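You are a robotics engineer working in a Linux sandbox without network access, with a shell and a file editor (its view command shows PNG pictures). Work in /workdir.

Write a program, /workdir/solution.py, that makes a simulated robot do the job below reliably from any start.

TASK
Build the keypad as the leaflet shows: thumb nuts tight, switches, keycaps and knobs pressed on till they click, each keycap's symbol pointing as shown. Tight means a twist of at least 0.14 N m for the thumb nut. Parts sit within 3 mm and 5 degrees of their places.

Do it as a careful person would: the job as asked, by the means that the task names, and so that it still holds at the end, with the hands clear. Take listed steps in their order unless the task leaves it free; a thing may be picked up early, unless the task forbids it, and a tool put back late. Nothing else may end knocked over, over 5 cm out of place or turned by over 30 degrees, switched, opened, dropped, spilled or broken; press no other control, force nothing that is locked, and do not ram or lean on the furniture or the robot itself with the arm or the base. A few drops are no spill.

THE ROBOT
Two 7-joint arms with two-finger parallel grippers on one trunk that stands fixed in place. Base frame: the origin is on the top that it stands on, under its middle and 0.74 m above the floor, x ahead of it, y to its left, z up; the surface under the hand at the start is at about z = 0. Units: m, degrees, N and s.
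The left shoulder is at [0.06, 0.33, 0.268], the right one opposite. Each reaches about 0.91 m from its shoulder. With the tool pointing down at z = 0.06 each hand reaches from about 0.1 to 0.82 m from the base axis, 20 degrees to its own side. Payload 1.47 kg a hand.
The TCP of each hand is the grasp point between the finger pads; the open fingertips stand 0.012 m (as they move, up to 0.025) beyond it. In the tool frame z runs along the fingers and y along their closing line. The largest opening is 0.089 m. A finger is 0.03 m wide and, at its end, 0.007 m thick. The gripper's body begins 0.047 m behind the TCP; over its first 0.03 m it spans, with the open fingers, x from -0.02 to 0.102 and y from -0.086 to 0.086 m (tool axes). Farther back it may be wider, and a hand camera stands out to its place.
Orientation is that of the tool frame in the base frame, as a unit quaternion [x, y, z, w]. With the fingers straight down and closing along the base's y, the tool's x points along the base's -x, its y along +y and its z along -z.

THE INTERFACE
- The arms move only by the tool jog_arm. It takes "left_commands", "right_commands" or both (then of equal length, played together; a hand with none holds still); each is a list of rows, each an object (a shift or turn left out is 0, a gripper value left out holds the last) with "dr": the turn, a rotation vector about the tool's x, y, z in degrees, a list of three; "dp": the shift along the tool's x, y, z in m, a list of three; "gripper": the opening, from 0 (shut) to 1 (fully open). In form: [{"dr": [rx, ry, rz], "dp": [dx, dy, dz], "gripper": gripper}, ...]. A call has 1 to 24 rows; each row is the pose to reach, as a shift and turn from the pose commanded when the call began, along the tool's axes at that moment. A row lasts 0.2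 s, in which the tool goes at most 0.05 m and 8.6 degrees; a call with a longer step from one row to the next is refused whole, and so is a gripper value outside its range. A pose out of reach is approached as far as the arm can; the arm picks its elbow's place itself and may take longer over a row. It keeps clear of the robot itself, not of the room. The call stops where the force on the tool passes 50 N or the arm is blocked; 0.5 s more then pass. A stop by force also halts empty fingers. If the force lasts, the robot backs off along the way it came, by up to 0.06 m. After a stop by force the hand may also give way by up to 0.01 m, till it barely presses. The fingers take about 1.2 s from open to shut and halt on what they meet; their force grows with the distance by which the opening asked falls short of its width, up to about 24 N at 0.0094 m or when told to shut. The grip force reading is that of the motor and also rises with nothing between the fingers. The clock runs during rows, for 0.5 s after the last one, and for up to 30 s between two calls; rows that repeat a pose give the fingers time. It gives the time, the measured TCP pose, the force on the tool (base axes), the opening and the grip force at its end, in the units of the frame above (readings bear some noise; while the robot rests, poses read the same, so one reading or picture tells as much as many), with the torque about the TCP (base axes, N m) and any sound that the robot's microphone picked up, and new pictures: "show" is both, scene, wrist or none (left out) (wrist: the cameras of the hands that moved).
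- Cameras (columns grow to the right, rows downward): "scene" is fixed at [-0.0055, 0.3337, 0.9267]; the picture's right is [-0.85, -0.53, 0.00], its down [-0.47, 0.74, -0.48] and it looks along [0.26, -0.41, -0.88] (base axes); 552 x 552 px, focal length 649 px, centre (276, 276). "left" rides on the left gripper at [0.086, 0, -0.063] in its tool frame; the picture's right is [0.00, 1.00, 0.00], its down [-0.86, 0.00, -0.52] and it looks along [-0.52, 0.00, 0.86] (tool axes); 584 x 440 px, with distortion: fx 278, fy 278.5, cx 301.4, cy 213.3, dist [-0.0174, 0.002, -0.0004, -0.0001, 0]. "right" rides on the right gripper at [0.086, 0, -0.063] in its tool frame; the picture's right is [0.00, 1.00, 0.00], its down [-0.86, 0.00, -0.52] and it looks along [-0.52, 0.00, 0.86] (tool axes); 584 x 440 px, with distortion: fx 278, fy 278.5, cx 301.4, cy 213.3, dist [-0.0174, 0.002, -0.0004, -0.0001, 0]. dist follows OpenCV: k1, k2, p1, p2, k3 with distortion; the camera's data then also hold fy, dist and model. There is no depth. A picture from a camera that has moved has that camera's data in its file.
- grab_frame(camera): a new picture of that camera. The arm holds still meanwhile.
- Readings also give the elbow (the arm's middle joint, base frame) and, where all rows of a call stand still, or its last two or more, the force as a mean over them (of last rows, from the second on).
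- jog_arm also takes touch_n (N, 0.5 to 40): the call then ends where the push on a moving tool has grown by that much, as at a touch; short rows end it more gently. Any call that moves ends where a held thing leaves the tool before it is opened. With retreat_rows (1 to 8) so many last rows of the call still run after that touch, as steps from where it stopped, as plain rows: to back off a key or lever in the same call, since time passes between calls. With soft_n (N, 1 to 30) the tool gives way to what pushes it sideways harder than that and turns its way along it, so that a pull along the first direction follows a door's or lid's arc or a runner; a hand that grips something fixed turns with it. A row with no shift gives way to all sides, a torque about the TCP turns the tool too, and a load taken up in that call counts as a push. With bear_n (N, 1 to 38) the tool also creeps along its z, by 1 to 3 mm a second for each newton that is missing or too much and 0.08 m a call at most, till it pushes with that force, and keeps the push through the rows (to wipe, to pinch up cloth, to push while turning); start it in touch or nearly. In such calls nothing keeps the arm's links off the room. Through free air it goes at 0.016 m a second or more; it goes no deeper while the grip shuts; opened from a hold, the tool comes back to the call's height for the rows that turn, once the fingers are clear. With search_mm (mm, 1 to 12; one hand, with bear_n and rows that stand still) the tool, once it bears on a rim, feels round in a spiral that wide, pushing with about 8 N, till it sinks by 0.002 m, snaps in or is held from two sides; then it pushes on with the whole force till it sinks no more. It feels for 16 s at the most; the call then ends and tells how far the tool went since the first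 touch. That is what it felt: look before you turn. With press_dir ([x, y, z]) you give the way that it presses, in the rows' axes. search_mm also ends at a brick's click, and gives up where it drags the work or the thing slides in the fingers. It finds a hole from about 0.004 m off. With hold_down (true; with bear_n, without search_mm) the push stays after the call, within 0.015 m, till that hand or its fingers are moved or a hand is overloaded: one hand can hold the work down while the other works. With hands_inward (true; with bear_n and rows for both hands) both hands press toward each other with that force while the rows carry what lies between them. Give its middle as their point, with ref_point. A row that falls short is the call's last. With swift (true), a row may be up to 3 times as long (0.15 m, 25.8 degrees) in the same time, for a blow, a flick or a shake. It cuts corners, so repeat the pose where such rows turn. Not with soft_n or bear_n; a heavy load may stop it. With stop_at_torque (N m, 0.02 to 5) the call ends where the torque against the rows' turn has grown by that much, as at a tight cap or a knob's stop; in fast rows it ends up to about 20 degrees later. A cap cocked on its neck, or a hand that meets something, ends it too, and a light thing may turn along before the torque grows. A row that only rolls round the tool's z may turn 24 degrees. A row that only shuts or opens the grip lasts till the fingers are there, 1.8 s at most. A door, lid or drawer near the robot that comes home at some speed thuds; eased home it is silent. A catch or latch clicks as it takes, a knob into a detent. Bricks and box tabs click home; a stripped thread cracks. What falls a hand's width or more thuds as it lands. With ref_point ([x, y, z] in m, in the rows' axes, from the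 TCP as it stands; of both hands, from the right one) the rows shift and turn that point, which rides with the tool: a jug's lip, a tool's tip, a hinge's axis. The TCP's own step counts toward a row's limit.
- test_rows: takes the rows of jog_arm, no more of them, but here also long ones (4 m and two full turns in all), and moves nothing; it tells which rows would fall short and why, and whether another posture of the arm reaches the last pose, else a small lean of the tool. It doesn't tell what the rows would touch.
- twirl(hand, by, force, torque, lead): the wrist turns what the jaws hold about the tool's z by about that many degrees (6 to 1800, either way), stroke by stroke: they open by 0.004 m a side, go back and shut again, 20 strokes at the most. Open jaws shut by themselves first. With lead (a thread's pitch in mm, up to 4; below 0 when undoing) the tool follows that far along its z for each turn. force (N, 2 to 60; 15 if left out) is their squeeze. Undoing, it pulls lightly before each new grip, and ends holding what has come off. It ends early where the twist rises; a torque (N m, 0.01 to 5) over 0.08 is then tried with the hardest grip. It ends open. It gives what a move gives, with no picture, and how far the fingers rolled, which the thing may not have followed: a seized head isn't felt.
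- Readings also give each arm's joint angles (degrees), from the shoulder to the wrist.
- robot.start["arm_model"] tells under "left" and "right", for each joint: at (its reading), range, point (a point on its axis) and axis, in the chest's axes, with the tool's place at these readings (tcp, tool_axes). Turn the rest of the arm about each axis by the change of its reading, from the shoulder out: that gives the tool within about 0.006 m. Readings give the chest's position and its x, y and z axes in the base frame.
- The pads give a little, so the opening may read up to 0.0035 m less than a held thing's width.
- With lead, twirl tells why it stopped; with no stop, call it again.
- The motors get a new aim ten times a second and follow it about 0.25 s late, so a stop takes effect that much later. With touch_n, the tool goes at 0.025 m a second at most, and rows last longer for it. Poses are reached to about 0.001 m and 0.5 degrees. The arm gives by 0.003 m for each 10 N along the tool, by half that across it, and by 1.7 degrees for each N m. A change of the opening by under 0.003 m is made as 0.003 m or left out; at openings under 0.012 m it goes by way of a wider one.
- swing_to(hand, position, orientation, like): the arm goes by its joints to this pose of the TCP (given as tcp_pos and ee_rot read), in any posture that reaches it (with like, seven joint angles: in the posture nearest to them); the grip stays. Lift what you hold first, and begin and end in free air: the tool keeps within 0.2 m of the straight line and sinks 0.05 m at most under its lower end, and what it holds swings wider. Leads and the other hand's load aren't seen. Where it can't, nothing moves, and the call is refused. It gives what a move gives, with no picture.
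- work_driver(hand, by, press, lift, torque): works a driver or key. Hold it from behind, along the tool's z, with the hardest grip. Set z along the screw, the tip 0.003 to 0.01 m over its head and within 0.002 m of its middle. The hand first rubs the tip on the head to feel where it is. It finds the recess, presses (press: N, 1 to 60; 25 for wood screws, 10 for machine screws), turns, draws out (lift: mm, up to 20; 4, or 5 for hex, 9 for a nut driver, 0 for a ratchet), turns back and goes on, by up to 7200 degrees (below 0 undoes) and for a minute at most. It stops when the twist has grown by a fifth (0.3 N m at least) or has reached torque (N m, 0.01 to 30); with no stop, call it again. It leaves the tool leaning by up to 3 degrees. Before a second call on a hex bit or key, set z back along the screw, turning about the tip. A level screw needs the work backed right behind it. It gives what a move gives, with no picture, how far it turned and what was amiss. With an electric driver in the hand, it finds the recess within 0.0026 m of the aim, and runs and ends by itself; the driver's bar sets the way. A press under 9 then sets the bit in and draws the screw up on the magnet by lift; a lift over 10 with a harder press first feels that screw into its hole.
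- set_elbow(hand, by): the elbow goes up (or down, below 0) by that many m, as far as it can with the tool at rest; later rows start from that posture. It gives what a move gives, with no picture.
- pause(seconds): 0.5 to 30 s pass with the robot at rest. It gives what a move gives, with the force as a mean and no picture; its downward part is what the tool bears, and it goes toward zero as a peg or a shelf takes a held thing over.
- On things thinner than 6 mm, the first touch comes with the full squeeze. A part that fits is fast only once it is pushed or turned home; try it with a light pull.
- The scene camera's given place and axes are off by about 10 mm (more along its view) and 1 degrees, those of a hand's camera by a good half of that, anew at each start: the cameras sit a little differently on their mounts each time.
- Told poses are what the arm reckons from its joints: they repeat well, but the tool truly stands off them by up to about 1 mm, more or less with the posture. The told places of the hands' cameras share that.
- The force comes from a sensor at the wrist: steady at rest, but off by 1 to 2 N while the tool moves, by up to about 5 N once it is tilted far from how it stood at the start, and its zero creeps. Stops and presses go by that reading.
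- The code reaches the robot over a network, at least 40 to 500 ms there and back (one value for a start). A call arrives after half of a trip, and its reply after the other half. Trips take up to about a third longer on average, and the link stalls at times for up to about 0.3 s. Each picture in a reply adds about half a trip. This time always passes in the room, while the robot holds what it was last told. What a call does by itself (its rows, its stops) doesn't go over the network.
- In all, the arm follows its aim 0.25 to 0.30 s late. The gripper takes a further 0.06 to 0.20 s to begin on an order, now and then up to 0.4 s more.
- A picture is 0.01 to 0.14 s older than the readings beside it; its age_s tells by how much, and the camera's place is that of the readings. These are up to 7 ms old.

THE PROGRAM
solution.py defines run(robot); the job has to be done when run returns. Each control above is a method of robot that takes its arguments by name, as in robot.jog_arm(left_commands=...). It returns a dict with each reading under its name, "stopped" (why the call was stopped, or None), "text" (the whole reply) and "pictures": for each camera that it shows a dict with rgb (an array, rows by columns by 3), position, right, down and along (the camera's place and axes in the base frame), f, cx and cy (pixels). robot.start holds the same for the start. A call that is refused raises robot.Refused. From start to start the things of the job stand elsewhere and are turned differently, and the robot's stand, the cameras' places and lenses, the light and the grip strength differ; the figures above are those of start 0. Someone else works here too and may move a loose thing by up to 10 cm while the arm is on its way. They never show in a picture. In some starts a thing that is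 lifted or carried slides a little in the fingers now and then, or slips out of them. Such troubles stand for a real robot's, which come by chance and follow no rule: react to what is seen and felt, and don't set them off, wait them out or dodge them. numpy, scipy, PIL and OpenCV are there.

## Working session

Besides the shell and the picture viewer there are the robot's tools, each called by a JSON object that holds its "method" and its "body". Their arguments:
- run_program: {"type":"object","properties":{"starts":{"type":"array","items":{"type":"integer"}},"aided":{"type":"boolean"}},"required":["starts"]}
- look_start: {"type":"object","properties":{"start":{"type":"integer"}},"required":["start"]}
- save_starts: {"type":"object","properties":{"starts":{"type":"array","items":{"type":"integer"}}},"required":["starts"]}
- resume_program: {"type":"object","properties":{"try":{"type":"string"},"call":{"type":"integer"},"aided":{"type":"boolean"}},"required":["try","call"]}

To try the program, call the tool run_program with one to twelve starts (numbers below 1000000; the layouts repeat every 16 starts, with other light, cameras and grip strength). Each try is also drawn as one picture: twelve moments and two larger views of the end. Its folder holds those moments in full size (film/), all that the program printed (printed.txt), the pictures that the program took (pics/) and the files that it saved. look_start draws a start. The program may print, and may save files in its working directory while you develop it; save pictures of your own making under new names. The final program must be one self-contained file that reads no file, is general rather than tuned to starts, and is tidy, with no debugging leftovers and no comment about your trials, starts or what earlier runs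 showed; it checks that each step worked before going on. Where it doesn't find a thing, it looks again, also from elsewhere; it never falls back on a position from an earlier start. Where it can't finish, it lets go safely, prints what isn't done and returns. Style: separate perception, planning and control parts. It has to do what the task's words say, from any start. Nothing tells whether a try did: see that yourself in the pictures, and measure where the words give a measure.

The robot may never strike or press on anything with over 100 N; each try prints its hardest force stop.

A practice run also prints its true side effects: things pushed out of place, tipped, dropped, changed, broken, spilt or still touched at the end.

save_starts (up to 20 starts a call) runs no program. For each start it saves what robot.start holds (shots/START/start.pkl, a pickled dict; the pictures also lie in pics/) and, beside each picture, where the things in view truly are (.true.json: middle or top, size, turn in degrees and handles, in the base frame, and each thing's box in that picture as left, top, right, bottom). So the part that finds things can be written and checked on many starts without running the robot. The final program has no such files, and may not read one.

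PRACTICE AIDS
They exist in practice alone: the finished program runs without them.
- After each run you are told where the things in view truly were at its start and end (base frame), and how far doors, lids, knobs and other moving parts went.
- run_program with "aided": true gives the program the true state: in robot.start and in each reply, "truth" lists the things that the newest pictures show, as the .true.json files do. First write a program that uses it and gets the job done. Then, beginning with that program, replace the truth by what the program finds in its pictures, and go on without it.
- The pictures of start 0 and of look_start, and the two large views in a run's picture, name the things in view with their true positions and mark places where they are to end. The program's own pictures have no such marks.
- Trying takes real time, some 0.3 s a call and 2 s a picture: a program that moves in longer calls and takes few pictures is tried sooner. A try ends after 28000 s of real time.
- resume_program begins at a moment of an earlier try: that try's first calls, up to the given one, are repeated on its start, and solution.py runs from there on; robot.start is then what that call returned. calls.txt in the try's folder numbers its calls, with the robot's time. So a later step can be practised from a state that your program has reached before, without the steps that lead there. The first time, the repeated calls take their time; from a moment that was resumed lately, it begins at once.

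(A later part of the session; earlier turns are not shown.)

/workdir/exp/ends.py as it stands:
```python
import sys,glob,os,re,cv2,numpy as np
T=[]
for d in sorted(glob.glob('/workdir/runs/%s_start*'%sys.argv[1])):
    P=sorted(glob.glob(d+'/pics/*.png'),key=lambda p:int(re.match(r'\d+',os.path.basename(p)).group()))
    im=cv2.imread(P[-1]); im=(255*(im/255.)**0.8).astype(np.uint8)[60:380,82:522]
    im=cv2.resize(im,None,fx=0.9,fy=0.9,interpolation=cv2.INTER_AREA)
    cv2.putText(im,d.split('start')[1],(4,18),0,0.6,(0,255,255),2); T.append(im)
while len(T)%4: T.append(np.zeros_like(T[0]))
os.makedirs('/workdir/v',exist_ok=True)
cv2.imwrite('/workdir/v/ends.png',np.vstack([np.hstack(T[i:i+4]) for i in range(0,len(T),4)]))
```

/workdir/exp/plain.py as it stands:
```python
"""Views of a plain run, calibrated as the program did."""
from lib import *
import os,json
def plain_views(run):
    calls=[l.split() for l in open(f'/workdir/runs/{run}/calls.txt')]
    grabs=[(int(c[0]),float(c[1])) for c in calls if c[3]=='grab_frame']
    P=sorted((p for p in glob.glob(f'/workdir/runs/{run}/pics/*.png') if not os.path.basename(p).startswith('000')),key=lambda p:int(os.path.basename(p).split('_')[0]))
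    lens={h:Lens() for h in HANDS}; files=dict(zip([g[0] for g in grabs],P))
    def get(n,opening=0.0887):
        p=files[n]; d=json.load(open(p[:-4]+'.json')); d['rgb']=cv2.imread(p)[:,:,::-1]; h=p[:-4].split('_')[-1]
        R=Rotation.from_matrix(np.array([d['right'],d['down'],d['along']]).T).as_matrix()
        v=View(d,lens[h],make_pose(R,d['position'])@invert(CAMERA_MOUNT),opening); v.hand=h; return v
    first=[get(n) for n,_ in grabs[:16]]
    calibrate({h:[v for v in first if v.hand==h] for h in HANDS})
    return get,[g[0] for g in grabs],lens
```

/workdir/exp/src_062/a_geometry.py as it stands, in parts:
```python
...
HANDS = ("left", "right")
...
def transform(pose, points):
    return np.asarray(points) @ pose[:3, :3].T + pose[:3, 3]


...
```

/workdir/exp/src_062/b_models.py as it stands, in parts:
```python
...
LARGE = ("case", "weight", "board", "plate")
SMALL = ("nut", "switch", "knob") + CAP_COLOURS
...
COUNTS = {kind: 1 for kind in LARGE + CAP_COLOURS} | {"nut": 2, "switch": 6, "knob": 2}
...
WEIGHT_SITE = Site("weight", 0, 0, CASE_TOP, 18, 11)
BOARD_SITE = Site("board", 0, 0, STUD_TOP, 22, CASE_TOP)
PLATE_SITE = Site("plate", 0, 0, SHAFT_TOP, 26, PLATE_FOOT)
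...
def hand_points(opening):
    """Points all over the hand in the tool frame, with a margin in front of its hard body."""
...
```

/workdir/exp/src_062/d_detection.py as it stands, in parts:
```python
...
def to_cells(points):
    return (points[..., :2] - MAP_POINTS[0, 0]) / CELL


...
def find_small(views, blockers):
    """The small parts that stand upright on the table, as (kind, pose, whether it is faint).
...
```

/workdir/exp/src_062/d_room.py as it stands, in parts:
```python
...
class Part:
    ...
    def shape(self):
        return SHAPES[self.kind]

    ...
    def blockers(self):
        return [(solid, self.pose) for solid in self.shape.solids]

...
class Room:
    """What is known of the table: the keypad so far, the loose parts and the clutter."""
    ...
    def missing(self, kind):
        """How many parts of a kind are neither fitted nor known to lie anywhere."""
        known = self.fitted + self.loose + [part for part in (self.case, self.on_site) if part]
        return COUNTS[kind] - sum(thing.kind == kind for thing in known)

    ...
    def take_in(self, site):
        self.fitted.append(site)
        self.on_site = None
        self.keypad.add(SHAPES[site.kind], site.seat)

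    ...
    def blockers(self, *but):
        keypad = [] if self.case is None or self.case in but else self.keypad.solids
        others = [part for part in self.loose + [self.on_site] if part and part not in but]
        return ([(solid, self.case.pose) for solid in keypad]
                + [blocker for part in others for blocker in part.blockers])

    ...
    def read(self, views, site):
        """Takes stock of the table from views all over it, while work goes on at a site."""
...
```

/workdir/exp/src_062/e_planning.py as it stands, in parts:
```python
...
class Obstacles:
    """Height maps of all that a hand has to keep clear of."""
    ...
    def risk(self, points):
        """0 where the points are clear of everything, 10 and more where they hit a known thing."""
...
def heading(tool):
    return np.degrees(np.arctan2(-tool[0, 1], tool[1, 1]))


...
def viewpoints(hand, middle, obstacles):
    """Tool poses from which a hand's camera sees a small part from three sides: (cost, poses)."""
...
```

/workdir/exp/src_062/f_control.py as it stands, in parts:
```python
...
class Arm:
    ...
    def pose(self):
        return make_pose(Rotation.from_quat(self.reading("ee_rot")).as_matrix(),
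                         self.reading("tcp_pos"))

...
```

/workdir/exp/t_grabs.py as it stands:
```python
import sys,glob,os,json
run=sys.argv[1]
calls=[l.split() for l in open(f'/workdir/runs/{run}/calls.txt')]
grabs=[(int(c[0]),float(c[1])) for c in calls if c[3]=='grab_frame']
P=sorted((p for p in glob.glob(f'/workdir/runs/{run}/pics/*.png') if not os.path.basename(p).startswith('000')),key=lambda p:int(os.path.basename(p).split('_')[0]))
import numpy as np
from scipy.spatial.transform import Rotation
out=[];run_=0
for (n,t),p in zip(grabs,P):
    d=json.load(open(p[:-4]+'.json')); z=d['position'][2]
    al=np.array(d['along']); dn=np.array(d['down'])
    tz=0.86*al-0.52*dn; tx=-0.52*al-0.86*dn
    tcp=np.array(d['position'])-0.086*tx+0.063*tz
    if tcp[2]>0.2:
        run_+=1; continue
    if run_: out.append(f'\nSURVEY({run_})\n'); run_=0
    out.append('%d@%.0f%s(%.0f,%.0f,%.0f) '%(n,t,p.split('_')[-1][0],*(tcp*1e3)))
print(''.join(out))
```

View /workdir/v/a.png

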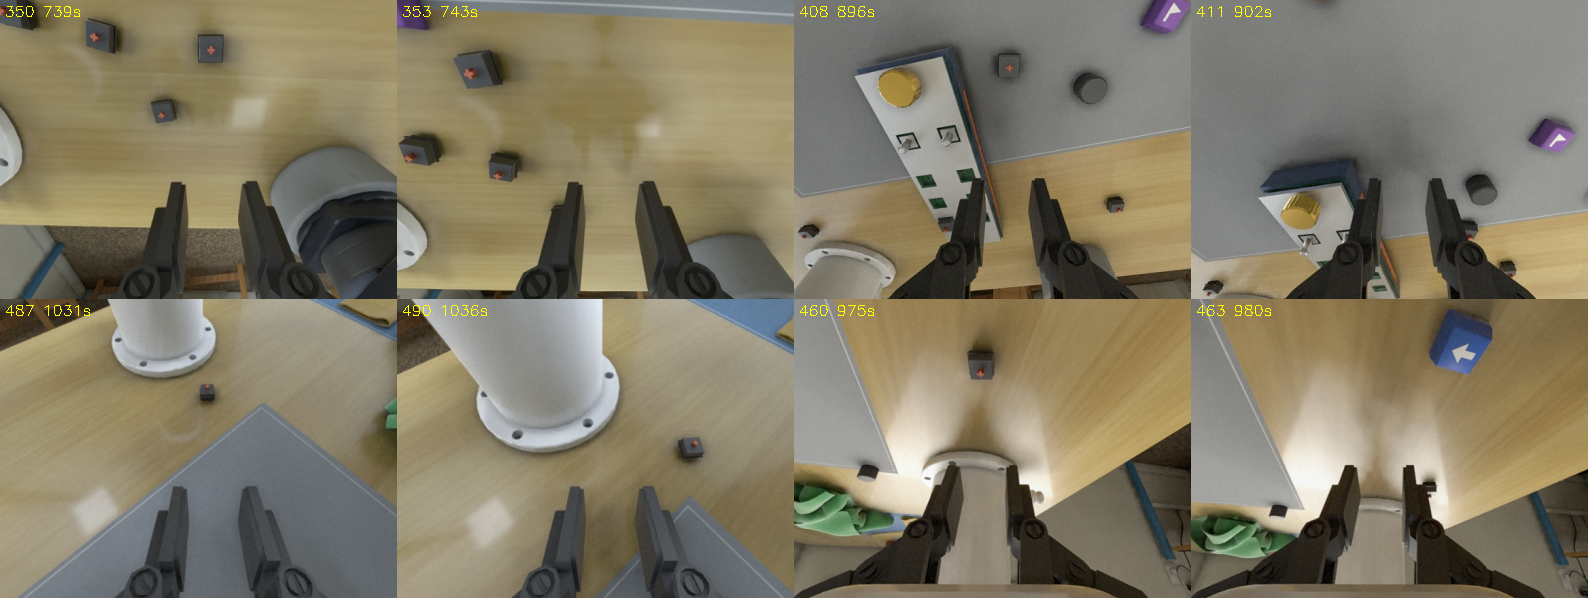

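{"method": "run_program", "body": {"starts": [3000,3001,3002,3003,3004,3005,3006,3007]}}

```text
start 3000: the program ran to its end; ended at 1350 s after 708 calls; force stops 0; side effects: none; picture: runs/064_start3000/film.png
truly, at the start (base frame, m): keypad case middle [0.252, -0.016, 0.017], turned -96.0 degrees; brass weight middle [0.203, 0.194, 0.005], turned -82.0 degrees; circuit board middle [0.435, -0.078, 0.027], turned -90.0 degrees; switch plate middle [0.435, -0.154, 0.016], turned -90.0 degrees; thumb nut middle [0.426, -0.285, 0.007], turned 24.0 degrees; thumb nut middle [0.363, -0.265, 0.007], turned -94.0 degrees; key switch middle [0.27, -0.167, 0.008], turned 120.0 degrees; key switch middle [0.4, 0.197, 0.008], turned -76.0 degrees; key switch middle [0.361, 0.211, 0.008], turned -135.0 degrees; key switch middle [0.183, -0.096, 0.008], turned 25.0 degrees; key switch middle [0.251, 0.304, 0.008], turned -80.0 degrees; key switch middle [0.145, -0.07, 0.008], turned 79.0 degrees; red keycap middle [0.324, -0.183, 0.006], turned -104.0 degrees; green keycap middle [0.275, -0.316, 0.006], turned -119.0 degrees; yellow keycap middle [0.256, -0.228, 0.006], turned -159.0 degrees; white keycap middle [0.113, -0.236, 0.006], turned 153.0 degrees
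truly, at the end (base frame, m): keypad case middle [0.251, -0.018, 0.017], turned -96.0 degrees; circuit board middle [0.251, -0.018, 0.029], turned -96.0 degrees; switch plate middle [0.251, -0.018, 0.025], turned -96.0 degrees; thumb nut middle [0.259, 0.066, 0.033], turned -99.0 degrees; thumb nut middle [0.243, -0.102, 0.033], turned -96.0 degrees; key switch middle [0.274, 0.032, 0.029], turned 84.0 degrees; key switch middle [0.235, 0.008, 0.029], turned -96.0 degrees; key switch middle [0.238, 0.035, 0.029], turned 174.0 degrees; key switch middle [0.268, -0.024, 0.029], turned 85.0 degrees; key switch middle [0.233, -0.02, 0.029], turned -96.0 degrees; key switch middle [0.271, 0.004, 0.029], turned -6.0 degrees; red keycap middle [0.274, 0.032, 0.039], turned -95.0 degrees; green keycap middle [0.271, 0.004, 0.039], turned -96.0 degrees; yellow keycap middle [0.268, -0.024, 0.039], turned -96.0 degrees; white keycap middle [0.238, 0.035, 0.039], turned -95.0 degrees; blue keycap middle [0.235, 0.008, 0.039], turned -95.0 degrees
Trying again, as no plate is in sight.
The keypad is built.

start 3001: the program ran to its end; ended at 1521 s after 883 calls; force stops 0; side effects: none; picture: runs/064_start3001/film.png
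truly, at the start (base frame, m): keypad case middle [0.284, 0.161, 0.017], turned -96.0 degrees; brass weight middle [0.307, 0.379, 0.005], turned -99.0 degrees; circuit board middle [0.426, 0.347, 0.022], turned 88.0 degrees; switch plate middle [0.428, 0.029, 0.016], turned -90.0 degrees; thumb nut middle [0.2, 0.052, 0.007], turned 162.0 degrees; thumb nut middle [0.361, 0.157, 0.007], turned -49.0 degrees; key switch middle [0.216, 0.33, 0.008], turned -109.0 degrees; key switch middle [0.13, 0.237, 0.008], turned 34.0 degrees; key switch middle [0.308, 0.304, 0.008], turned -176.0 degrees; key switch middle [0.356, 0.377, 0.008], turned 123.0 degrees; red keycap middle [0.133, 0.001, 0.006], turned 103.0 degrees; green keycap middle [0.205, 0.118, 0.006], turned -37.0 degrees; yellow keycap middle [0.289, -0.004, 0.006], turned 167.0 degrees; white keycap middle [0.332, -0.122, 0.006], turned -82.0 degrees; blue keycap middle [0.491, 0.169, 0.006], turned -75.0 degrees; purple keycap middle [0.332, -0.047, 0.006], turned 93.0 degrees
truly, at the end (base frame, m): keypad case middle [0.282, 0.161, 0.017], turned -95.0 degrees; circuit board middle [0.282, 0.16, 0.029], turned -95.0 degrees; switch plate middle [0.282, 0.16, 0.025], turned -95.0 degrees; thumb nut middle [0.29, 0.244, 0.033], turned 140.0 degrees; thumb nut middle [0.274, 0.077, 0.033], turned 7.0 degrees; key switch middle [0.269, 0.214, 0.029], turned -95.0 degrees; key switch middle [0.267, 0.186, 0.029], turned 85.0 degrees; key switch middle [0.264, 0.158, 0.029], turned -5.0 degrees; key switch middle [0.302, 0.183, 0.029], turned 175.0 degrees; key switch middle [0.305, 0.21, 0.029], turned 85.0 degrees; key switch middle [0.3, 0.155, 0.029], turned 175.0 degrees; red keycap middle [0.305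, 0.21, 0.039], turned -95.0 degrees; green keycap middle [0.302, 0.183, 0.039], turned -95.0 degrees; yellow keycap middle [0.3, 0.155, 0.039], turned -95.0 degrees; white keycap middle [0.269, 0.214, 0.039], turned -95.0 degrees; blue keycap middle [0.267, 0.186, 0.039], turned -95.0 degrees
Trying again, as the yellow keycap slipped out of the fingers.
Trying again, as no yellow keycap is in sight.
The keypad is built.

start 3002: the program ran to its end; ended at 1396 s after 795 calls; force stops 0; side effects: none; picture: runs/064_start3002/film.png
truly, at the start (base frame, m): keypad case middle [0.304, -0.13, 0.017], turned -89.0 degrees; brass weight middle [0.341, 0.097, 0.005], turned 5.0 degrees; circuit board middle [0.161, 0.061, 0.01], turned -126.0 degrees; switch plate middle [0.435, -0.205, 0.016], turned -90.0 degrees; thumb nut middle [0.219, -0.315, 0.007], turned -77.0 degrees; thumb nut middle [0.197, -0.083, 0.007], turned -127.0 degrees; key switch middle [0.306, -0.304, 0.008], turned -48.0 degrees; key switch middle [0.374, -0.072, 0.008], turned -44.0 degrees; key switch middle [0.264, 0.062, 0.008], turned -88.0 degrees; key switch middle [0.29, 0.018, 0.008], turned -114.0 degrees; key switch middle [0.267, 0.152, 0.008], turned 1.0 degrees; red keycap middle [0.433, -0.404, 0.006], turned 35.0 degrees; green keycap middle [0.145, -0.195, 0.006], turned 129.0 degrees; yellow keycap middle [0.358, -0.34, 0.006], turned -61.0 degrees; white keycap middle [0.199, -0.406, 0.006], turned 21.0 degrees; blue keycap middle [0.107, -0.061, 0.006], turned 154.0 degrees
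truly, at the end (base frame, m): keypad case middle [0.301, -0.13, 0.017], turned -89.0 degrees; circuit board middle [0.301, -0.13, 0.029], turned -89.0 degrees; switch plate middle [0.301, -0.129, 0.025], turned -89.0 degrees; thumb nut middle [0.302, -0.214, 0.033], turned -101.0 degrees; thumb nut middle [0.3, -0.046, 0.033], turned 38.0 degrees; key switch middle [0.319, -0.077, 0.029], turned 1.0 degrees; key switch middle [0.283, -0.078, 0.029], turned -90.0 degrees; key switch middle [0.319, -0.105, 0.029], turned -89.0 degrees; key switch middle [0.319, -0.133, 0.029], turned -179.0 degrees; key switch middle [0.283, -0.134, 0.029], turned 91.0 degrees; key switch middle [0.283, -0.106, 0.029], turned 1.0 degrees; red keycap middle [0.319, -0.077, 0.039], turned -89.0 degrees; green keycap middle [0.319, -0.105, 0.039], turned -89.0 degrees; yellow keycap middle [0.319, -0.133, 0.039], turned -89.0 degrees; white keycap middle [0.283, -0.078, 0.039], turned -89.0 degrees; blue keycap middle [0.283, -0.106, 0.039], turned -90.0 degrees
Trying again, as the switch slipped out of the fingers.
The keypad is built.

start 3003: the program ran to its end; ended at 1812 s after 1044 calls; force stops 0; side effects: none; picture: runs/064_start3003/film.png
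truly, at the start (base frame, m): keypad case middle [0.315, -0.074, 0.017], turned -89.0 degrees; brass weight middle [0.379, 0.177, 0.005], turned -90.0 degrees; circuit board middle [0.385, 0.201, 0.019], turned -7.0 degrees; switch plate middle [0.435, -0.155, 0.016], turned -90.0 degrees; thumb nut middle [0.427, -0.294, 0.007], turned 57.0 degrees; thumb nut middle [0.23, -0.213, 0.007], turned 17.0 degrees; key switch middle [0.368, 0.089, 0.008], turned -14.0 degrees; key switch middle [0.249, 0.247, 0.008], turned 84.0 degrees; key switch middle [0.212, 0.224, 0.008], turned 177.0 degrees; key switch middle [0.321, -0.199, 0.008], turned 107.0 degrees; key switch middle [0.104, -0.02, 0.008], turned -54.0 degrees; key switch middle [0.31, 0.099, 0.008], turned 5.0 degrees; red keycap middle [0.36, -0.299, 0.006], turned 38.0 degrees; green keycap middle [0.163, -0.314, 0.006], turned 155.0 degrees; yellow keycap middle [0.495, -0.06, 0.006], turned 101.0 degrees; white keycap middle [0.088, -0.231, 0.006], turned 147.0 degrees
truly, at the end (base frame, m): keypad case middle [0.31, -0.072, 0.017], turned -89.0 degrees; circuit board middle [0.31, -0.072, 0.029], turned -89.0 degrees; switch plate middle [0.309, -0.073, 0.025], turned -89.0 degrees; thumb nut middle [0.308, 0.012, 0.033], turned 29.0 degrees; thumb nut middle [0.311, -0.156, 0.033], turned 23.0 degrees; key switch middle [0.327, -0.049, 0.029], turned 1.0 degrees; key switch middle [0.291, -0.049, 0.029], turned 1.0 degrees; key switch middle [0.291, -0.077, 0.029], turned -179.0 degrees; key switch middle [0.327, -0.077, 0.029], turned -89.0 degrees; red keycap middle [0.327, -0.021, 0.039], turned -89.0 degrees; green keycap middle [0.327, -0.049, 0.039], turned -89.0 degrees; yellow keycap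 middle [0.327, -0.077, 0.039], turned -89.0 degrees; white keycap middle [0.291, -0.021, 0.039], turned -89.0 degrees; blue keycap middle [0.291, -0.049, 0.039], turned -90.0 degrees; purple keycap middle [0.291, -0.077, 0.039], turned -89.0 degrees; dial knob middle [0.294, -0.117, 0.036], turned -124.0 degrees
Trying again, as no weight is in sight.
Trying again, as the switch isn't where it was.
Trying again, as the green keycap isn't where it was.
Trying again, as the green keycap has shifted in the fingers.
The keypad is built.

start 3004: the program ran to its end; ended at 1491 s after 863 calls; force stops 1, the hardest at 50 N; side effects: none; picture: runs/064_start3004/film.png
truly, at the start (base frame, m): keypad case middle [0.305, -0.033, 0.017], turned -94.0 degrees; brass weight middle [0.4, 0.24, 0.005], turned 74.0 degrees; circuit board middle [0.18, 0.19, 0.01], turned -122.0 degrees; switch plate middle [0.448, -0.151, 0.016], turned -89.0 degrees; thumb nut middle [0.382, -0.341, 0.007], turned 148.0 degrees; thumb nut middle [0.228, -0.113, 0.007], turned -83.0 degrees; key switch middle [0.289, 0.121, 0.008], turned 163.0 degrees; key switch middle [0.086, -0.053, 0.008], turned -3.0 degrees; key switch middle [0.384, 0.048, 0.008], turned 137.0 degrees; key switch middle [0.373, -0.102, 0.008], turned 38.0 degrees; key switch middle [0.22, -0.002, 0.008], turned 179.0 degrees; key switch middle [0.36, 0.119, 0.008], turned -138.0 degrees; red keycap middle [0.234, -0.353, 0.006], turned -2.0 degrees; green keycap middle [0.229, -0.295, 0.006], turned -16.0 degrees; yellow keycap middle [0.277, -0.266, 0.006], turned -169.0 degrees; white keycap middle [0.191, -0.036, 0.006], turned -2.0 degrees
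truly, at the end (base frame, m): keypad case middle [0.304, -0.034, 0.017], turned -93.0 degrees; circuit board middle [0.304, -0.034, 0.029], turned -93.0 degrees; switch plate middle [0.304, -0.034, 0.025], turned -93.0 degrees; thumb nut middle [0.3, -0.118, 0.033], turned 154.0 degrees; thumb nut middle [0.309, 0.05, 0.033], turned -131.0 degrees; key switch middle [0.288, -0.009, 0.029], turned 87.0 degrees; key switch middle [0.325, 0.017, 0.029], turned -93.0 degrees; key switch middle [0.289, 0.019, 0.029], turned 87.0 degrees; key switch middle [0.324, -0.011, 0.029], turned -3.0 degrees; key switch middle [0.322, -0.039, 0.029], turned 177.0 degrees; key switch middle [0.286, -0.037, 0.029], turned 177.0 degrees; red keycap middle [0.325, 0.017, 0.039], turned -93.0 degrees; green keycap middle [0.324, -0.011, 0.039], turned -93.0 degrees; yellow keycap middle [0.322, -0.039, 0.039], turned -93.0 degrees; white keycap middle [0.289, 0.019, 0.039], turned -93.0 degrees; blue keycap middle [0.288, -0.009, 0.039], turned -93.0 degrees
Trying again, as the plate slipped out of the fingers.
Trying again, as the arm was stopped on its way.
The keypad is built.

start 3005: the program ran to its end; ended at 1603 s after 854 calls; force stops 0; side effects: none; picture: runs/064_start3005/film.png
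truly, at the start (base frame, m): keypad case middle [0.245, 0.01, 0.017], turned -90.0 degrees; brass weight middle [0.098, 0.111, 0.005], turned -47.0 degrees; circuit board middle [0.336, 0.095, 0.018], turned 69.0 degrees; switch plate middle [0.386, -0.106, 0.016], turned -90.0 degrees; thumb nut middle [0.282, -0.138, 0.007], turned -29.0 degrees; thumb nut middle [0.157, -0.094, 0.007], turned -163.0 degrees; key switch middle [0.008, 0.089, 0.008], turned -106.0 degrees; key switch middle [0.103, -0.047, 0.008], turned -128.0 degrees; key switch middle [0.265, 0.203, 0.008], turned 69.0 degrees; key switch middle [0.15, 0.182, 0.008], turned -117.0 degrees; key switch middle [0.174, 0.126, 0.008], turned 130.0 degrees; red keycap middle [0.164, 0.055, 0.006], turned -165.0 degrees; green keycap middle [0.122, -0.265, 0.006], turned 29.0 degrees; yellow keycap middle [0.309, 0.028, 0.006], turned -154.0 degrees; white keycap middle [0.471, -0.23, 0.006], turned 26.0 degrees; blue keycap middle [0.263, 0.15, 0.006], turned 55.0 degrees
truly, at the end (base frame, m): keypad case middle [0.244, 0.01, 0.017], turned -90.0 degrees; circuit board middle [0.243, 0.01, 0.029], turned -90.0 degrees; switch plate middle [0.244, 0.01, 0.025], turned -90.0 degrees; thumb nut middle [0.244, -0.074, 0.033], turned -59.0 degrees; thumb nut middle [0.244, 0.094, 0.033], turned 173.0 degrees; key switch middle [0.226, 0.062, 0.029], turned -90.0 degrees; key switch middle [0.262, 0.062, 0.029], turned 179.0 degrees; key switch middle [0.262, 0.034, 0.029], turned 90.0 degrees; key switch middle [0.226, 0.034, 0.029], turned 180.0 degrees; key switch middle [0.226, 0.006, 0.029], turned -90.0 degrees; key switch middle [0.262, 0.006, 0.029], turned 180.0 degrees; red keycap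 middle [0.262, 0.062, 0.039], turned -91.0 degrees; green keycap middle [0.262, 0.034, 0.039], turned -90.0 degrees; yellow keycap middle [0.262, 0.006, 0.039], turned -91.0 degrees; white keycap middle [0.226, 0.062, 0.039], turned -90.0 degrees; blue keycap middle [0.226, 0.034, 0.039], turned -91.0 degrees
Trying again, as the switch isn't where it was.
The keypad is built.

start 3006: the program ran to its end; ended at 1315 s after 727 calls; force stops 0; side effects: none; picture: runs/064_start3006/film.png
truly, at the start (base frame, m): keypad case middle [0.245, -0.037, 0.017], turned -91.0 degrees; brass weight middle [0.003, 0.092, 0.005], turned -146.0 degrees; circuit board middle [0.356, 0.092, 0.014], turned -11.0 degrees; switch plate middle [0.38, -0.116, 0.016], turned -101.0 degrees; thumb nut middle [0.262, 0.175, 0.007], turned 117.0 degrees; thumb nut middle [0.17, -0.066, 0.007], turned -151.0 degrees; key switch middle [0.171, 0.011, 0.008], turned -163.0 degrees; key switch middle [0.129, -0.061, 0.008], turned 132.0 degrees; key switch middle [0.15, 0.083, 0.008], turned -82.0 degrees; key switch middle [0.301, 0.342, 0.008], turned 132.0 degrees; key switch middle [0.105, 0.106, 0.008], turned 64.0 degrees; key switch middle [0.218, 0.139, 0.008], turned -79.0 degrees; red keycap middle [0.174, -0.185, 0.006], turned -10.0 degrees; green keycap middle [0.158, -0.287, 0.006], turned -174.0 degrees; yellow keycap middle [0.073, -0.049, 0.006], turned -126.0 degrees; white keycap middle [0.316, -0.127, 0.006], turned -165.0 degrees
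truly, at the end (base frame, m): keypad case middle [0.242, -0.036, 0.017], turned -91.0 degrees; circuit board middle [0.243, -0.037, 0.029], turned -91.0 degrees; switch plate middle [0.242, -0.036, 0.025], turned -91.0 degrees; thumb nut middle [0.244, 0.048, 0.033], turned -20.0 degrees; thumb nut middle [0.241, -0.12, 0.033], turned -174.0 degrees; key switch middle [0.261, 0.015, 0.029], turned 179.0 degrees; key switch middle [0.261, -0.012, 0.029], turned 88.0 degrees; key switch middle [0.26, -0.04, 0.029], turned -91.0 degrees; key switch middle [0.224, -0.04, 0.029], turned 89.0 degrees; key switch middle [0.225, -0.012, 0.029], turned 89.0 degrees; key switch middle [0.225, 0.016, 0.029], turned -91.0 degrees; red keycap middle [0.261, 0.015, 0.039], turned -91.0 degrees; green keycap middle [0.261, -0.012, 0.039], turned -92.0 degrees; yellow keycap middle [0.26, -0.04, 0.039], turned -90.0 degrees; white keycap middle [0.225, 0.016, 0.039], turned -91.0 degrees; blue keycap middle [0.225, -0.012, 0.039], turned -91.0 degrees
The keypad is built.

start 3007: the program ran to its end; ended at 1238 s after 683 calls; force stops 0; side effects: none; picture: runs/064_start3007/film.png
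truly, at the start (base frame, m): keypad case middle [0.295, 0.06, 0.017], turned -90.0 degrees; brass weight middle [0.295, 0.214, 0.005], turned -88.0 degrees; circuit board middle [0.415, -0.165, 0.018], turned -47.0 degrees; switch plate middle [0.452, -0.036, 0.016], turned -92.0 degrees; thumb nut middle [0.247, -0.123, 0.007], turned -59.0 degrees; thumb nut middle [0.374, 0.12, 0.007], turned -174.0 degrees; key switch middle [0.431, 0.375, 0.008], turned -113.0 degrees; key switch middle [0.377, 0.034, 0.008], turned 178.0 degrees; key switch middle [0.203, 0.109, 0.008], turned 21.0 degrees; key switch middle [0.119, 0.133, 0.008], turned -43.0 degrees; key switch middle [0.201, 0.318, 0.008], turned 11.0 degrees; key switch middle [0.146, 0.264, 0.008], turned -77.0 degrees; red keycap middle [0.238, 0.164, 0.006], turned 11.0 degrees; green keycap middle [0.266, -0.233, 0.006], turned 103.0 degrees; yellow keycap middle [0.302, -0.179, 0.006], turned 48.0 degrees; white keycap middle [0.162, -0.16, 0.006], turned -88.0 degrees
truly, at the end (base frame, m): keypad case middle [0.293, 0.063, 0.017], turned -90.0 degrees; circuit board middle [0.293, 0.064, 0.029], turned -91.0 degrees; switch plate middle [0.293, 0.064, 0.025], turned -90.0 degrees; thumb nut middle [0.294, 0.147, 0.033], turned 138.0 degrees; key switch middle [0.312, 0.088, 0.029], turned 179.0 degrees; key switch middle [0.312, 0.116, 0.029], turned 180.0 degrees; key switch middle [0.311, 0.06, 0.029], turned 0.0 degrees; key switch middle [0.276, 0.116, 0.029], turned -90.0 degrees; key switch middle [0.276, 0.088, 0.029], turned 0.0 degrees; key switch middle [0.275, 0.06, 0.029], turned -90.0 degrees; red keycap middle [0.312, 0.116, 0.039], turned -90.0 degrees; green keycap middle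 [0.312, 0.088, 0.039], turned -91.0 degrees; yellow keycap middle [0.311, 0.06, 0.039], turned -90.0 degrees; white keycap middle [0.276, 0.116, 0.039], turned -90.0 degrees; blue keycap middle [0.276, 0.088, 0.039], turned -90.0 degrees; dial knob middle [0.309, 0.02, 0.036], turned 36.0 degrees
The keypad is built.
```

```bash
cd /workdir; python3 exp/ends.py 064; cd exp; python3 t_grabs.py 064_start3004 | fold -w 200 | head -24; grep -v "test_rows\|grab_frame" ../runs/064_start3004/calls.txt | awk '{ if (NF>4) print }' | head
```

```text
SURVEY(16)
60@98l(399,242,85) 63@103l(399,241,49) 66@107l(399,241,29) 71@112l(304,-32,57) 89@147r(157,153,87) 92@151r(157,153,53) 95@156r(157,152,32) 99@159r(256,-74,83) 102@162r(345,-78,83) 108@170r(302,-76,107
) 113@175r(448,-151,88) 116@179r(448,-150,53) 119@184r(447,-151,33) 123@188r(349,-36,73) 
SURVEY(16)
183@284r(493,-238,156) 
SURVEY(16)
246@384l(263,-19,88) 249@389l(243,-18,58) 252@393l(228,-17,41) 266@417l(481,243,75) 269@421l(482,243,40) 272@426l(481,243,22) 276@430l(350,-36,77) 279@432l(260,-29,75) 284@439l(304,-32,98) 
SURVEY(16)
338@507r(182,-115,65) 341@510r(211,-134,65) 344@514r(236,-157,65) 347@517r(204,-77,67) 350@520r(203,-25,67) 353@523r(162,-57,66) 358@532r(227,-43,83) 361@536r(227,-113,48) 364@540r(227,-113,28) 369@54
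4r(309,51,69) 376@609r(309,51,79) 384@656r(310,52,80) 389@662r(342,-364,82) 392@668r(381,-342,48) 395@672r(381,-342,28) 400@677r(300,-117,71) 408@747r(300,-117,79) 416@795r(300,-117,79) 420@798r(309,5
1,79) 428@864r(310,51,79) 436@891r(309,50,79) 440@894r(300,-117,80) 448@942r(298,-117,80) 452@945r(308,50,79) 460@964r(309,50,79) 465@971r(85,-53,86) 468@975r(84,-53,51) 471@979r(84,-54,31) 476@985r(3
24,18,66) 485@995r(324,17,83) 490@1000r(327,-49,85) 493@1005r(373,-102,51) 496@1009r(372,-102,32) 501@1013r(323,-11,67) 509@1022r(323,-10,83) 514@1031r(212,-72,86) 517@1036r(213,-2,51) 520@1040r(213,-
2,30) 525@1044r(321,-39,65) 534@1054r(322,-39,83) 539@1061r(331,95,85) 542@1065r(383,48,50) 545@1069r(383,47,31) 550@1074r(288,18,66) 559@1084r(288,20,84) 564@1089r(220,142,86) 567@1094r(288,121,51) 5
70@1098r(288,121,31) 575@1103r(287,-10,66) 585@1115r(287,-9,83) 592@1126l(310,169,87) 595@1131l(359,118,53) 598@1135l(359,119,32) 603@1140l(286,-37,68) 614@1153l(286,-36,83) 622@1170r(237,-226,65) 625
@1175r(234,-322,42) 628@1179r(234,-343,28) 639@1198r(265,-285,82) 642@1202r(334,-286,47) 645@1206r(335,-286,26) 650@1212r(325,18,71) 657@1220r(325,17,89) 662@1224r(255,-204,80) 665@1228r(231,-284,48) 
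668@1232r(228,-295,29) 679@1249r(219,-202,82) 682@1254r(264,-201,47) 685@1258r(263,-202,27) 690@1263r(323,-12,70) 698@1273r(323,-11,90) 703@1279r(257,-270,82) 706@1283r(276,-266,47) 709@1287r(276,-266
,27) 714@1292r(322,-38,71) 721@1301r(321,-39,90) 729@1311r(119,-34,82) 732@1316r(188,-36,47) 735@1321r(189,-36,27) 740@1326r(289,20,72) 748@1336r(288,19,91) 753@1342r(282,-213,81) 756@1347r(350,-200,4
7) 759@1351r(350,-200,27) 764@1357r(287,-9,72) 771@1365r(287,-9,90) 776@1374r(161,-38,81) 779@1378r(174,31,47) 782@1382r(174,30,27) 787@1390r(286,-37,73) 794@1399r(285,-37,90) 801@1411l(313,287,84) 80
4@1415l(324,270,49) 807@1419l(324,270,29) 812@1424l(317,-78,76) 821@1436l(317,-76,87) 826@1442l(62,-94,85) 829@1446l(123,-128,50) 832@1450l(123,-129,30) 837@1454l(284,-77,77) 860@1483l(285,-76,89) 
```

View /workdir/v/ends.png

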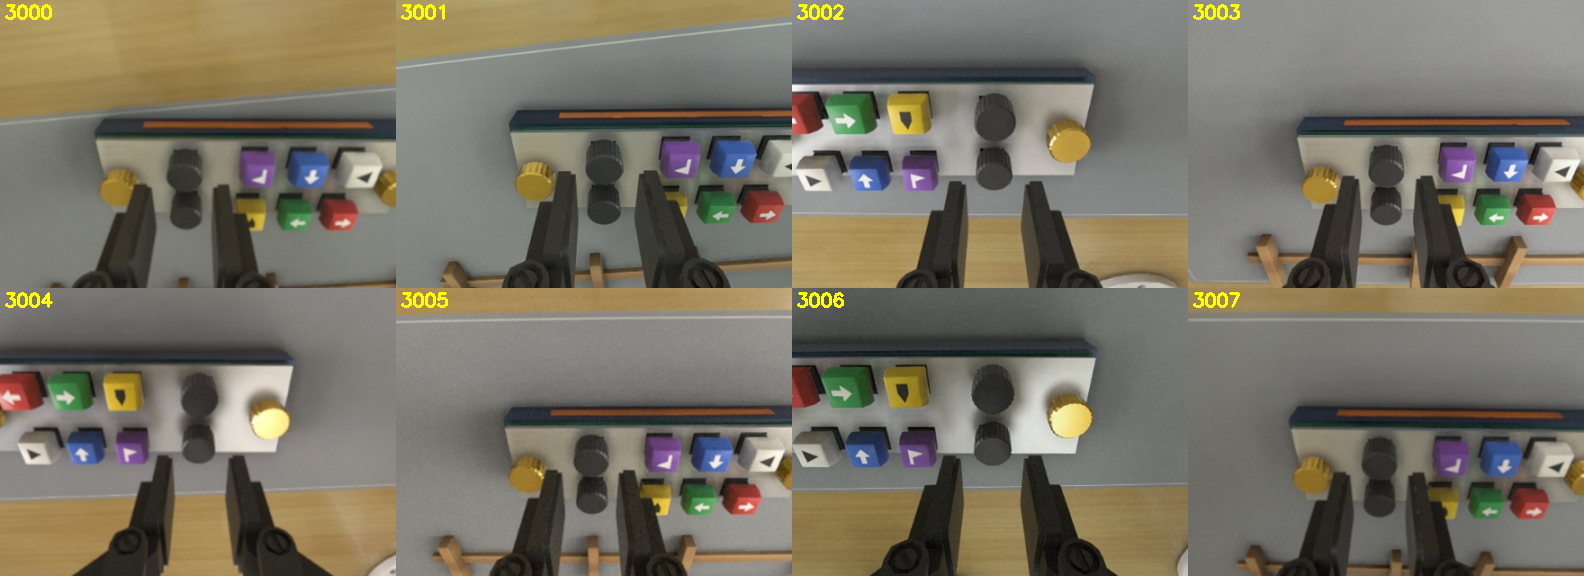

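View /workdir/runs/064_start3004/film.png

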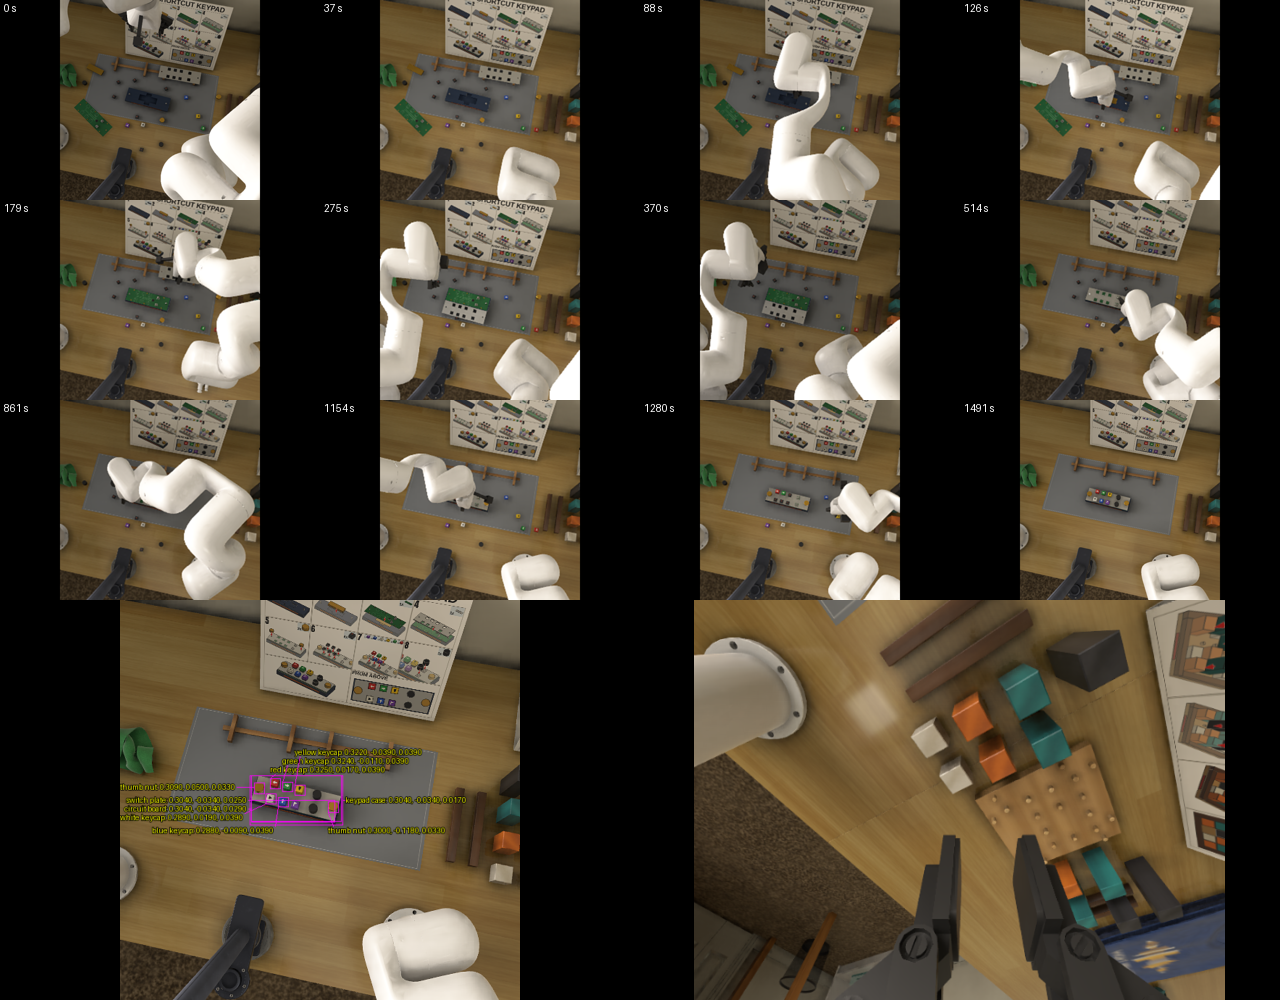

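```bash
cd /workdir/exp; sed -n 176,196p ../runs/064_start3004/calls.txt; cat > t_3004.py <<'E'
from plain import *
get,G,lens=plain_views('064_start3004')
V0=[get(n) for n in G[:16]]
room=Room(); room.read(V0,None)
print('first',[(p.kind,p.pose[:2,3].round(3).tolist(),p.doubtful) for p in room.loose], {k:room.missing(k) for k in COUNTS if room.missing(k)})
room.loose=[p for p in room.loose if p.kind not in LARGE]
for s in (WEIGHT_SITE,BOARD_SITE): room.take_in(s)
room.handled=set(('weight','board','plate'))
g=[n for n in G if 124<n<183]; print(g)
V=[get(n) for n in g]
room.read(V,PLATE_SITE)
print('second',[(p.kind,p.pose[:2,3].round(3).tolist(),p.doubtful) for p in room.loose], {k:room.missing(k) for k in COUNTS if room.missing(k)})
print([(k,p[:2,3].round(3).tolist(),f) for k,p,f in find_small(V,room.blockers(*[p for p in room.loose if p.kind in SMALL])) if f])
for p in room.loose:
    if p.doubtful:
        c=to_cells(p.pose[:3,3]).round().astype(int); print(p.kind,p.pose[:2,3],'clutter',room.clutter[c[1],c[0]])
        for h in HANDS:
            cost,stops=viewpoints(h,p.middle,Obstacles(room)); print(h,cost,[(s[:3,3].round(3).tolist(),round(heading(s)),round(Obstacles(room).risk(transform(s,hand_points(0.089))),1)) for s in stops])
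im=cv2.applyColorMap(np.uint8(room.clutter/0.25*255),cv2.COLORMAP_JET)
im=np.rot90(im[::-1,::1],1).copy() if 0 else im
v=get(183)
a=cv2.resize(v.rgb[:,:,::-1],None,fx=1.5,fy=1.5)
H=max(a.shape[0],im.shape[0]); pad=lambda x:np.pad(x,((0,H-x.shape[0]),(0,0),(0,0)))
cv2.imwrite('/workdir/v/a.png',np.hstack([pad(a),pad(im)]))
E
python3 t_3004.py; grep -n "def viewpoints" -A32 ../src/e_planning.py; grep -n "class Obstacles" -A45 ../src/e_planning.py; grep -n "^def routes" -A40 ../src/e_planning.py
```

```text
176 244.2 s test_rows
177 246.7 s jog_arm
178 246.8 s grab_frame
179 275.4 s test_rows
180 280.3 s jog_arm
181 280.4 s test_rows
182 283.9 s jog_arm
183 284.0 s grab_frame
184 284.3 s test_rows
185 289.6 s jog_arm
186 289.9 s test_rows
187 293.9 s jog_arm
188 295.4 s jog_arm
189 296.3 s jog_arm
190 296.4 s grab_frame
191 296.6 s test_rows
192 299.1 s jog_arm
193 299.2 s grab_frame
194 299.4 s test_rows
195 301.4 s jog_arm
196 301.5 s grab_frame
first [('board', [0.18, 0.191], False), ('plate', [0.447, -0.151], False), ('weight', [0.399, 0.241], False), ('white', [0.19, -0.036], False), ('yellow', [0.276, -0.266], False), ('knob', [0.123, -0.13], False), ('nut', [0.381, -0.341], False), ('nut', [0.227, -0.113], False), ('blue', [0.35, -0.199], False), ('green', [0.227, -0.295], False), ('red', [0.233, -0.353], False), ('purple', [0.174, 0.031], False), ('knob', [0.325, 0.27], False), ('switch', [0.372, -0.102], False), ('switch', [0.085, -0.053], False), ('switch', [0.219, -0.002], False), ('switch', [0.288, 0.122], False), ('switch', [0.36, 0.12], False), ('switch', [0.383, 0.047], False)] {}
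[130, 133, 136, 139, 142, 145, 148, 151, 157, 160, 163, 166, 169, 172, 175, 178]
second [('plate', [0.245, -0.029], False), ('white', [0.19, -0.036], False), ('yellow', [0.276, -0.266], False), ('knob', [0.123, -0.13], False), ('nut', [0.381, -0.341], False), ('blue', [0.35, -0.199], False), ('green', [0.227, -0.295], False), ('red', [0.233, -0.353], False), ('knob', [0.325, 0.271], False), ('purple', [0.174, 0.031], False), ('switch', [0.372, -0.102], False), ('switch', [0.085, -0.053], False), ('switch', [0.383, 0.047], False), ('switch', [0.36, 0.12], False), ('switch', [0.289, 0.122], False), ('nut', [0.59, -0.237], True)] {'switch': 1}
[]
nut [ 0.59 -0.24] clutter 0.15747954
left 72.07194469174405 [([0.513, -0.179, 0.156], 73, np.float64(0.0)), ([0.549, -0.256, 0.066], 163, np.float64(24.9)), ([0.537, -0.156, 0.156], -167, np.float64(10.7))]
right 32.07964161927834 [([0.499, -0.27, 0.156], 130, np.float64(0.0)), ([0.584, -0.238, 0.106], -170, np.float64(23.2)), ([0.493, -0.238, 0.156], -110, np.float64(0.0))]
395:def viewpoints(hand, middle, obstacles):
396-    """Tool poses from which a hand's camera sees a small part from three sides: (cost, poses)."""
397-    def options(direction):
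398-        for aside, height in itertools.product((0, 30, -30, 60, -60), (0.06, 0.1, 0.15)):
399-            eye = flat_pose(*middle[:3, 3], direction) @ shift(-0.03 - height / 2, 0, height)
400-            tool = eye @ turn("z", aside) @ tool_pose((CAMERA_MOUNT[0, 3], 0, 0), 0)
401-            yield (strain(hand, tool) + obstacles.hand_risk(shift(z=-0.01) @ tool, FULL_OPENING)
402-                   + 15 * height + abs(wrist_angle(hand, tool) - 180) / 200), tool
403-
404-    stops = [min(options(bearing(hand, middle)[0] + side), key=by_score)
405-             for side in (60, 180, 300)]
406-    return sum(cost for cost, _ in stops), [tool for _, tool in stops]
407-
408-
409-def workable(case, room):
410-    """Whether a hand can work, and turn right round, at both ends of a case that stands there."""
411-    ends = [case @ shift(x * MM, y * MM) for x, y in STUDS]
412-    for end in ends:
413-        ring = transform(end, lift_ring(circle(110), 0))
414-        if sample(room.clutter, to_cells(ring)).max() > 0.09 or any(
415-                np.linalg.norm(end[:2, 3] - foot) < 0.12 + radius for foot, radius in ROBOT_FEET):
416-            return False
417-    return any(all(0.21 < bearing(hand, end)[1] < 0.66 for end in ends) for hand in HANDS)
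418-
419-
420-def resting_pose(load, yaw, flip):
421-    """How a held part stands when it first meets the table, with its middle over the origin.
422-
423-    To flip it, the hand leans till the part is sure to fall onto its foot.
424-    """
425-    part = load.part
426-    if flip:
427-        pitches = range(FLIP_PITCH if part.kind in SMALL else WEIGHT_FLIP_PITCH, 0, 8)
30:class Obstacles:
31-    """Height maps of all that a hand has to keep clear of."""
32-
33-    def __init__(self, room, *but):
34-        known = np.zeros(MAP_SIZE, np.float32)
35-        for solid, pose in room.blockers(*but):
36-            inside, top = covered_cells(solid, pose), transform(pose, solid.high)
37-            normal = pose[:3, 2]
38-            if normal[2] > 0.8:
39-                heights = top[0, 2] - (MAP_POINTS[inside] - top[0, :2]) @ normal[:2] / normal[2]
40-            else:
41-                heights = transform(pose, solid.corners)[:, 2].max()
42-            known[inside] = np.maximum(known[inside], heights)
43-        for middle, radius in ROBOT_FEET:
44-            distance = np.linalg.norm(MAP_POINTS - middle, axis=-1)
45-            known[distance < radius] = 0.012
46-            known[distance < radius - 0.018] = 0.4
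47-        widened = [cv2.dilate(known, disc(width)) for width in (0.003, 0.009)]
48-        self.maps = np.dstack([known, *widened, room.clutter])
49-        self.clearance = CELL * cv2.distanceTransform(
50-            np.uint8((known == 0) & (room.clutter == 0)), cv2.DIST_L2, 5)
51-
52-    def risk(self, points):
53-        """0 where the points are clear of everything, 10 and more where they hit a known thing."""
54-        cells = np.clip(to_cells(points), 0, np.array(MAP_SIZE[::-1]) - 1)
55-        heights = sample(self.maps, cells, cv2.INTER_NEAREST)
56-        depths = np.where(heights > 0, heights - points[..., 2:], 0).reshape(-1, 4)
57-        hit, graze, close, unsure = np.clip(depths.max(0), 0, None)
58-        return (10 * (hit > 0) + 6 * (graze > 0) + 1.2 * (close > 0) + 4 * np.tanh(unsure / 0.012)
59-                + unsure / 0.012 + 26 * np.mean(depths[:, [1, 3]] > 0, axis=0).sum())
60-
61-    def hand_risk(self, tool, opening):
62-        return self.risk(transform(tool, hand_points(round(opening, 3))))
63-
64-
65-def tool_pose(position, yaw, pitch=0.0):
66-    """The tool with its fingers down. At yaw 0 they close along y and the camera is at -x;
67-    a pitch above 0 lowers the camera's side."""
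68-    return flat_pose(*position, yaw) @ turn("y", -pitch) @ FINGERS_DOWN
69-
70-
71-def backed_off(tool, distance=HOVER):
72-    """A tool drawn back; one that leans first slides out a little, from under what it leans off."""
73-    return shift(*-0.008 * tool[:2, 2]) @ tool @ shift(z=-distance)
74-
75-
148:def routes(hand, start, end, points, obstacles):
149-    """Ways through free air for a hand whose outline is the points, the safest first."""
150-    def raised(pose, floor):
151-        return shift(z=max(floor - transform(pose, points)[:, 2].min(), 0)) @ pose
152-
153-    if gap(start, end) < 3 * MM and np.linalg.norm(rotation_vector(invert(start) @ end)) < 3:
154-        return [straight_path(start, end)]
155-    ways = []
156-    for floor, detour in itertools.product((0.05, 0.09, 0.15), (False, True)):
157-        stops = [start, raised(start, floor), raised(end, floor), end]
158-        if detour:
159-            stops[2:2] = [open_air(hand, stop, stop[2, 3]) for stop in stops[1:3]]
160-        path = [pose for a, b in zip(stops, stops[1:]) if not np.allclose(a, b, atol=1e-4)
161-                for pose in arc_path(hand, a, b)] or [end]
162-        flight = [pose for pose in path if min(gap(pose, start), gap(pose, end)) > 0.004] or [end]
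163-        cost = max(obstacles.risk(transform(pose, points[::2]) - (0, 0, 0.008))
164-                   + max(strain(hand, pose) - 3, 0) for pose in flight)
165-        ways.append((cost + 8 * floor + 0.7 * detour, path))
166-    return [path for _, path in sorted(ways, key=by_score)]
167-
168-
169-def level_frame(part):
170-    """A level frame under a small part's middle; if it lies on its side, its top faces -x."""
171-    up = part.pose[:3, 2]
172-    on_side = abs(up[2]) < np.cos(np.radians(20))
173-    yaw = np.degrees(np.arctan2(-up[1], -up[0])) if on_side else yaw_of(part.pose)
174-    return flat_pose(*part.middle[:2, 3], part.corners[:, 2].min(), yaw), on_side
175-
176-
177-def pinch(frame, x, y, tip, yaw, pitch, width, middle=0.0, aside=0.0):
178-    """The tool round the point (x, y, middle) of a frame, its lowest corner at the height tip."""
179-    sine, cosine = np.sin(np.radians(pitch)), np.cos(np.radians(pitch))
180-    depth = (middle - tip - HALF_FINGER * abs(sine) + aside * sine) / cosine
181-    tool = frame @ tool_pose((x, y, middle), yaw, pitch)
182-    return tool @ shift(-aside, 0, depth - tip_reach(width))
183-
184-
185-def loose_pinches(square):
186-    """Ways to pinch a small part that lies in a tight place, as (pitch, side, short, cost).
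187-
188-    The fingers' lowest corner, on that side, stays so many millimetres short of the part's middle.
```

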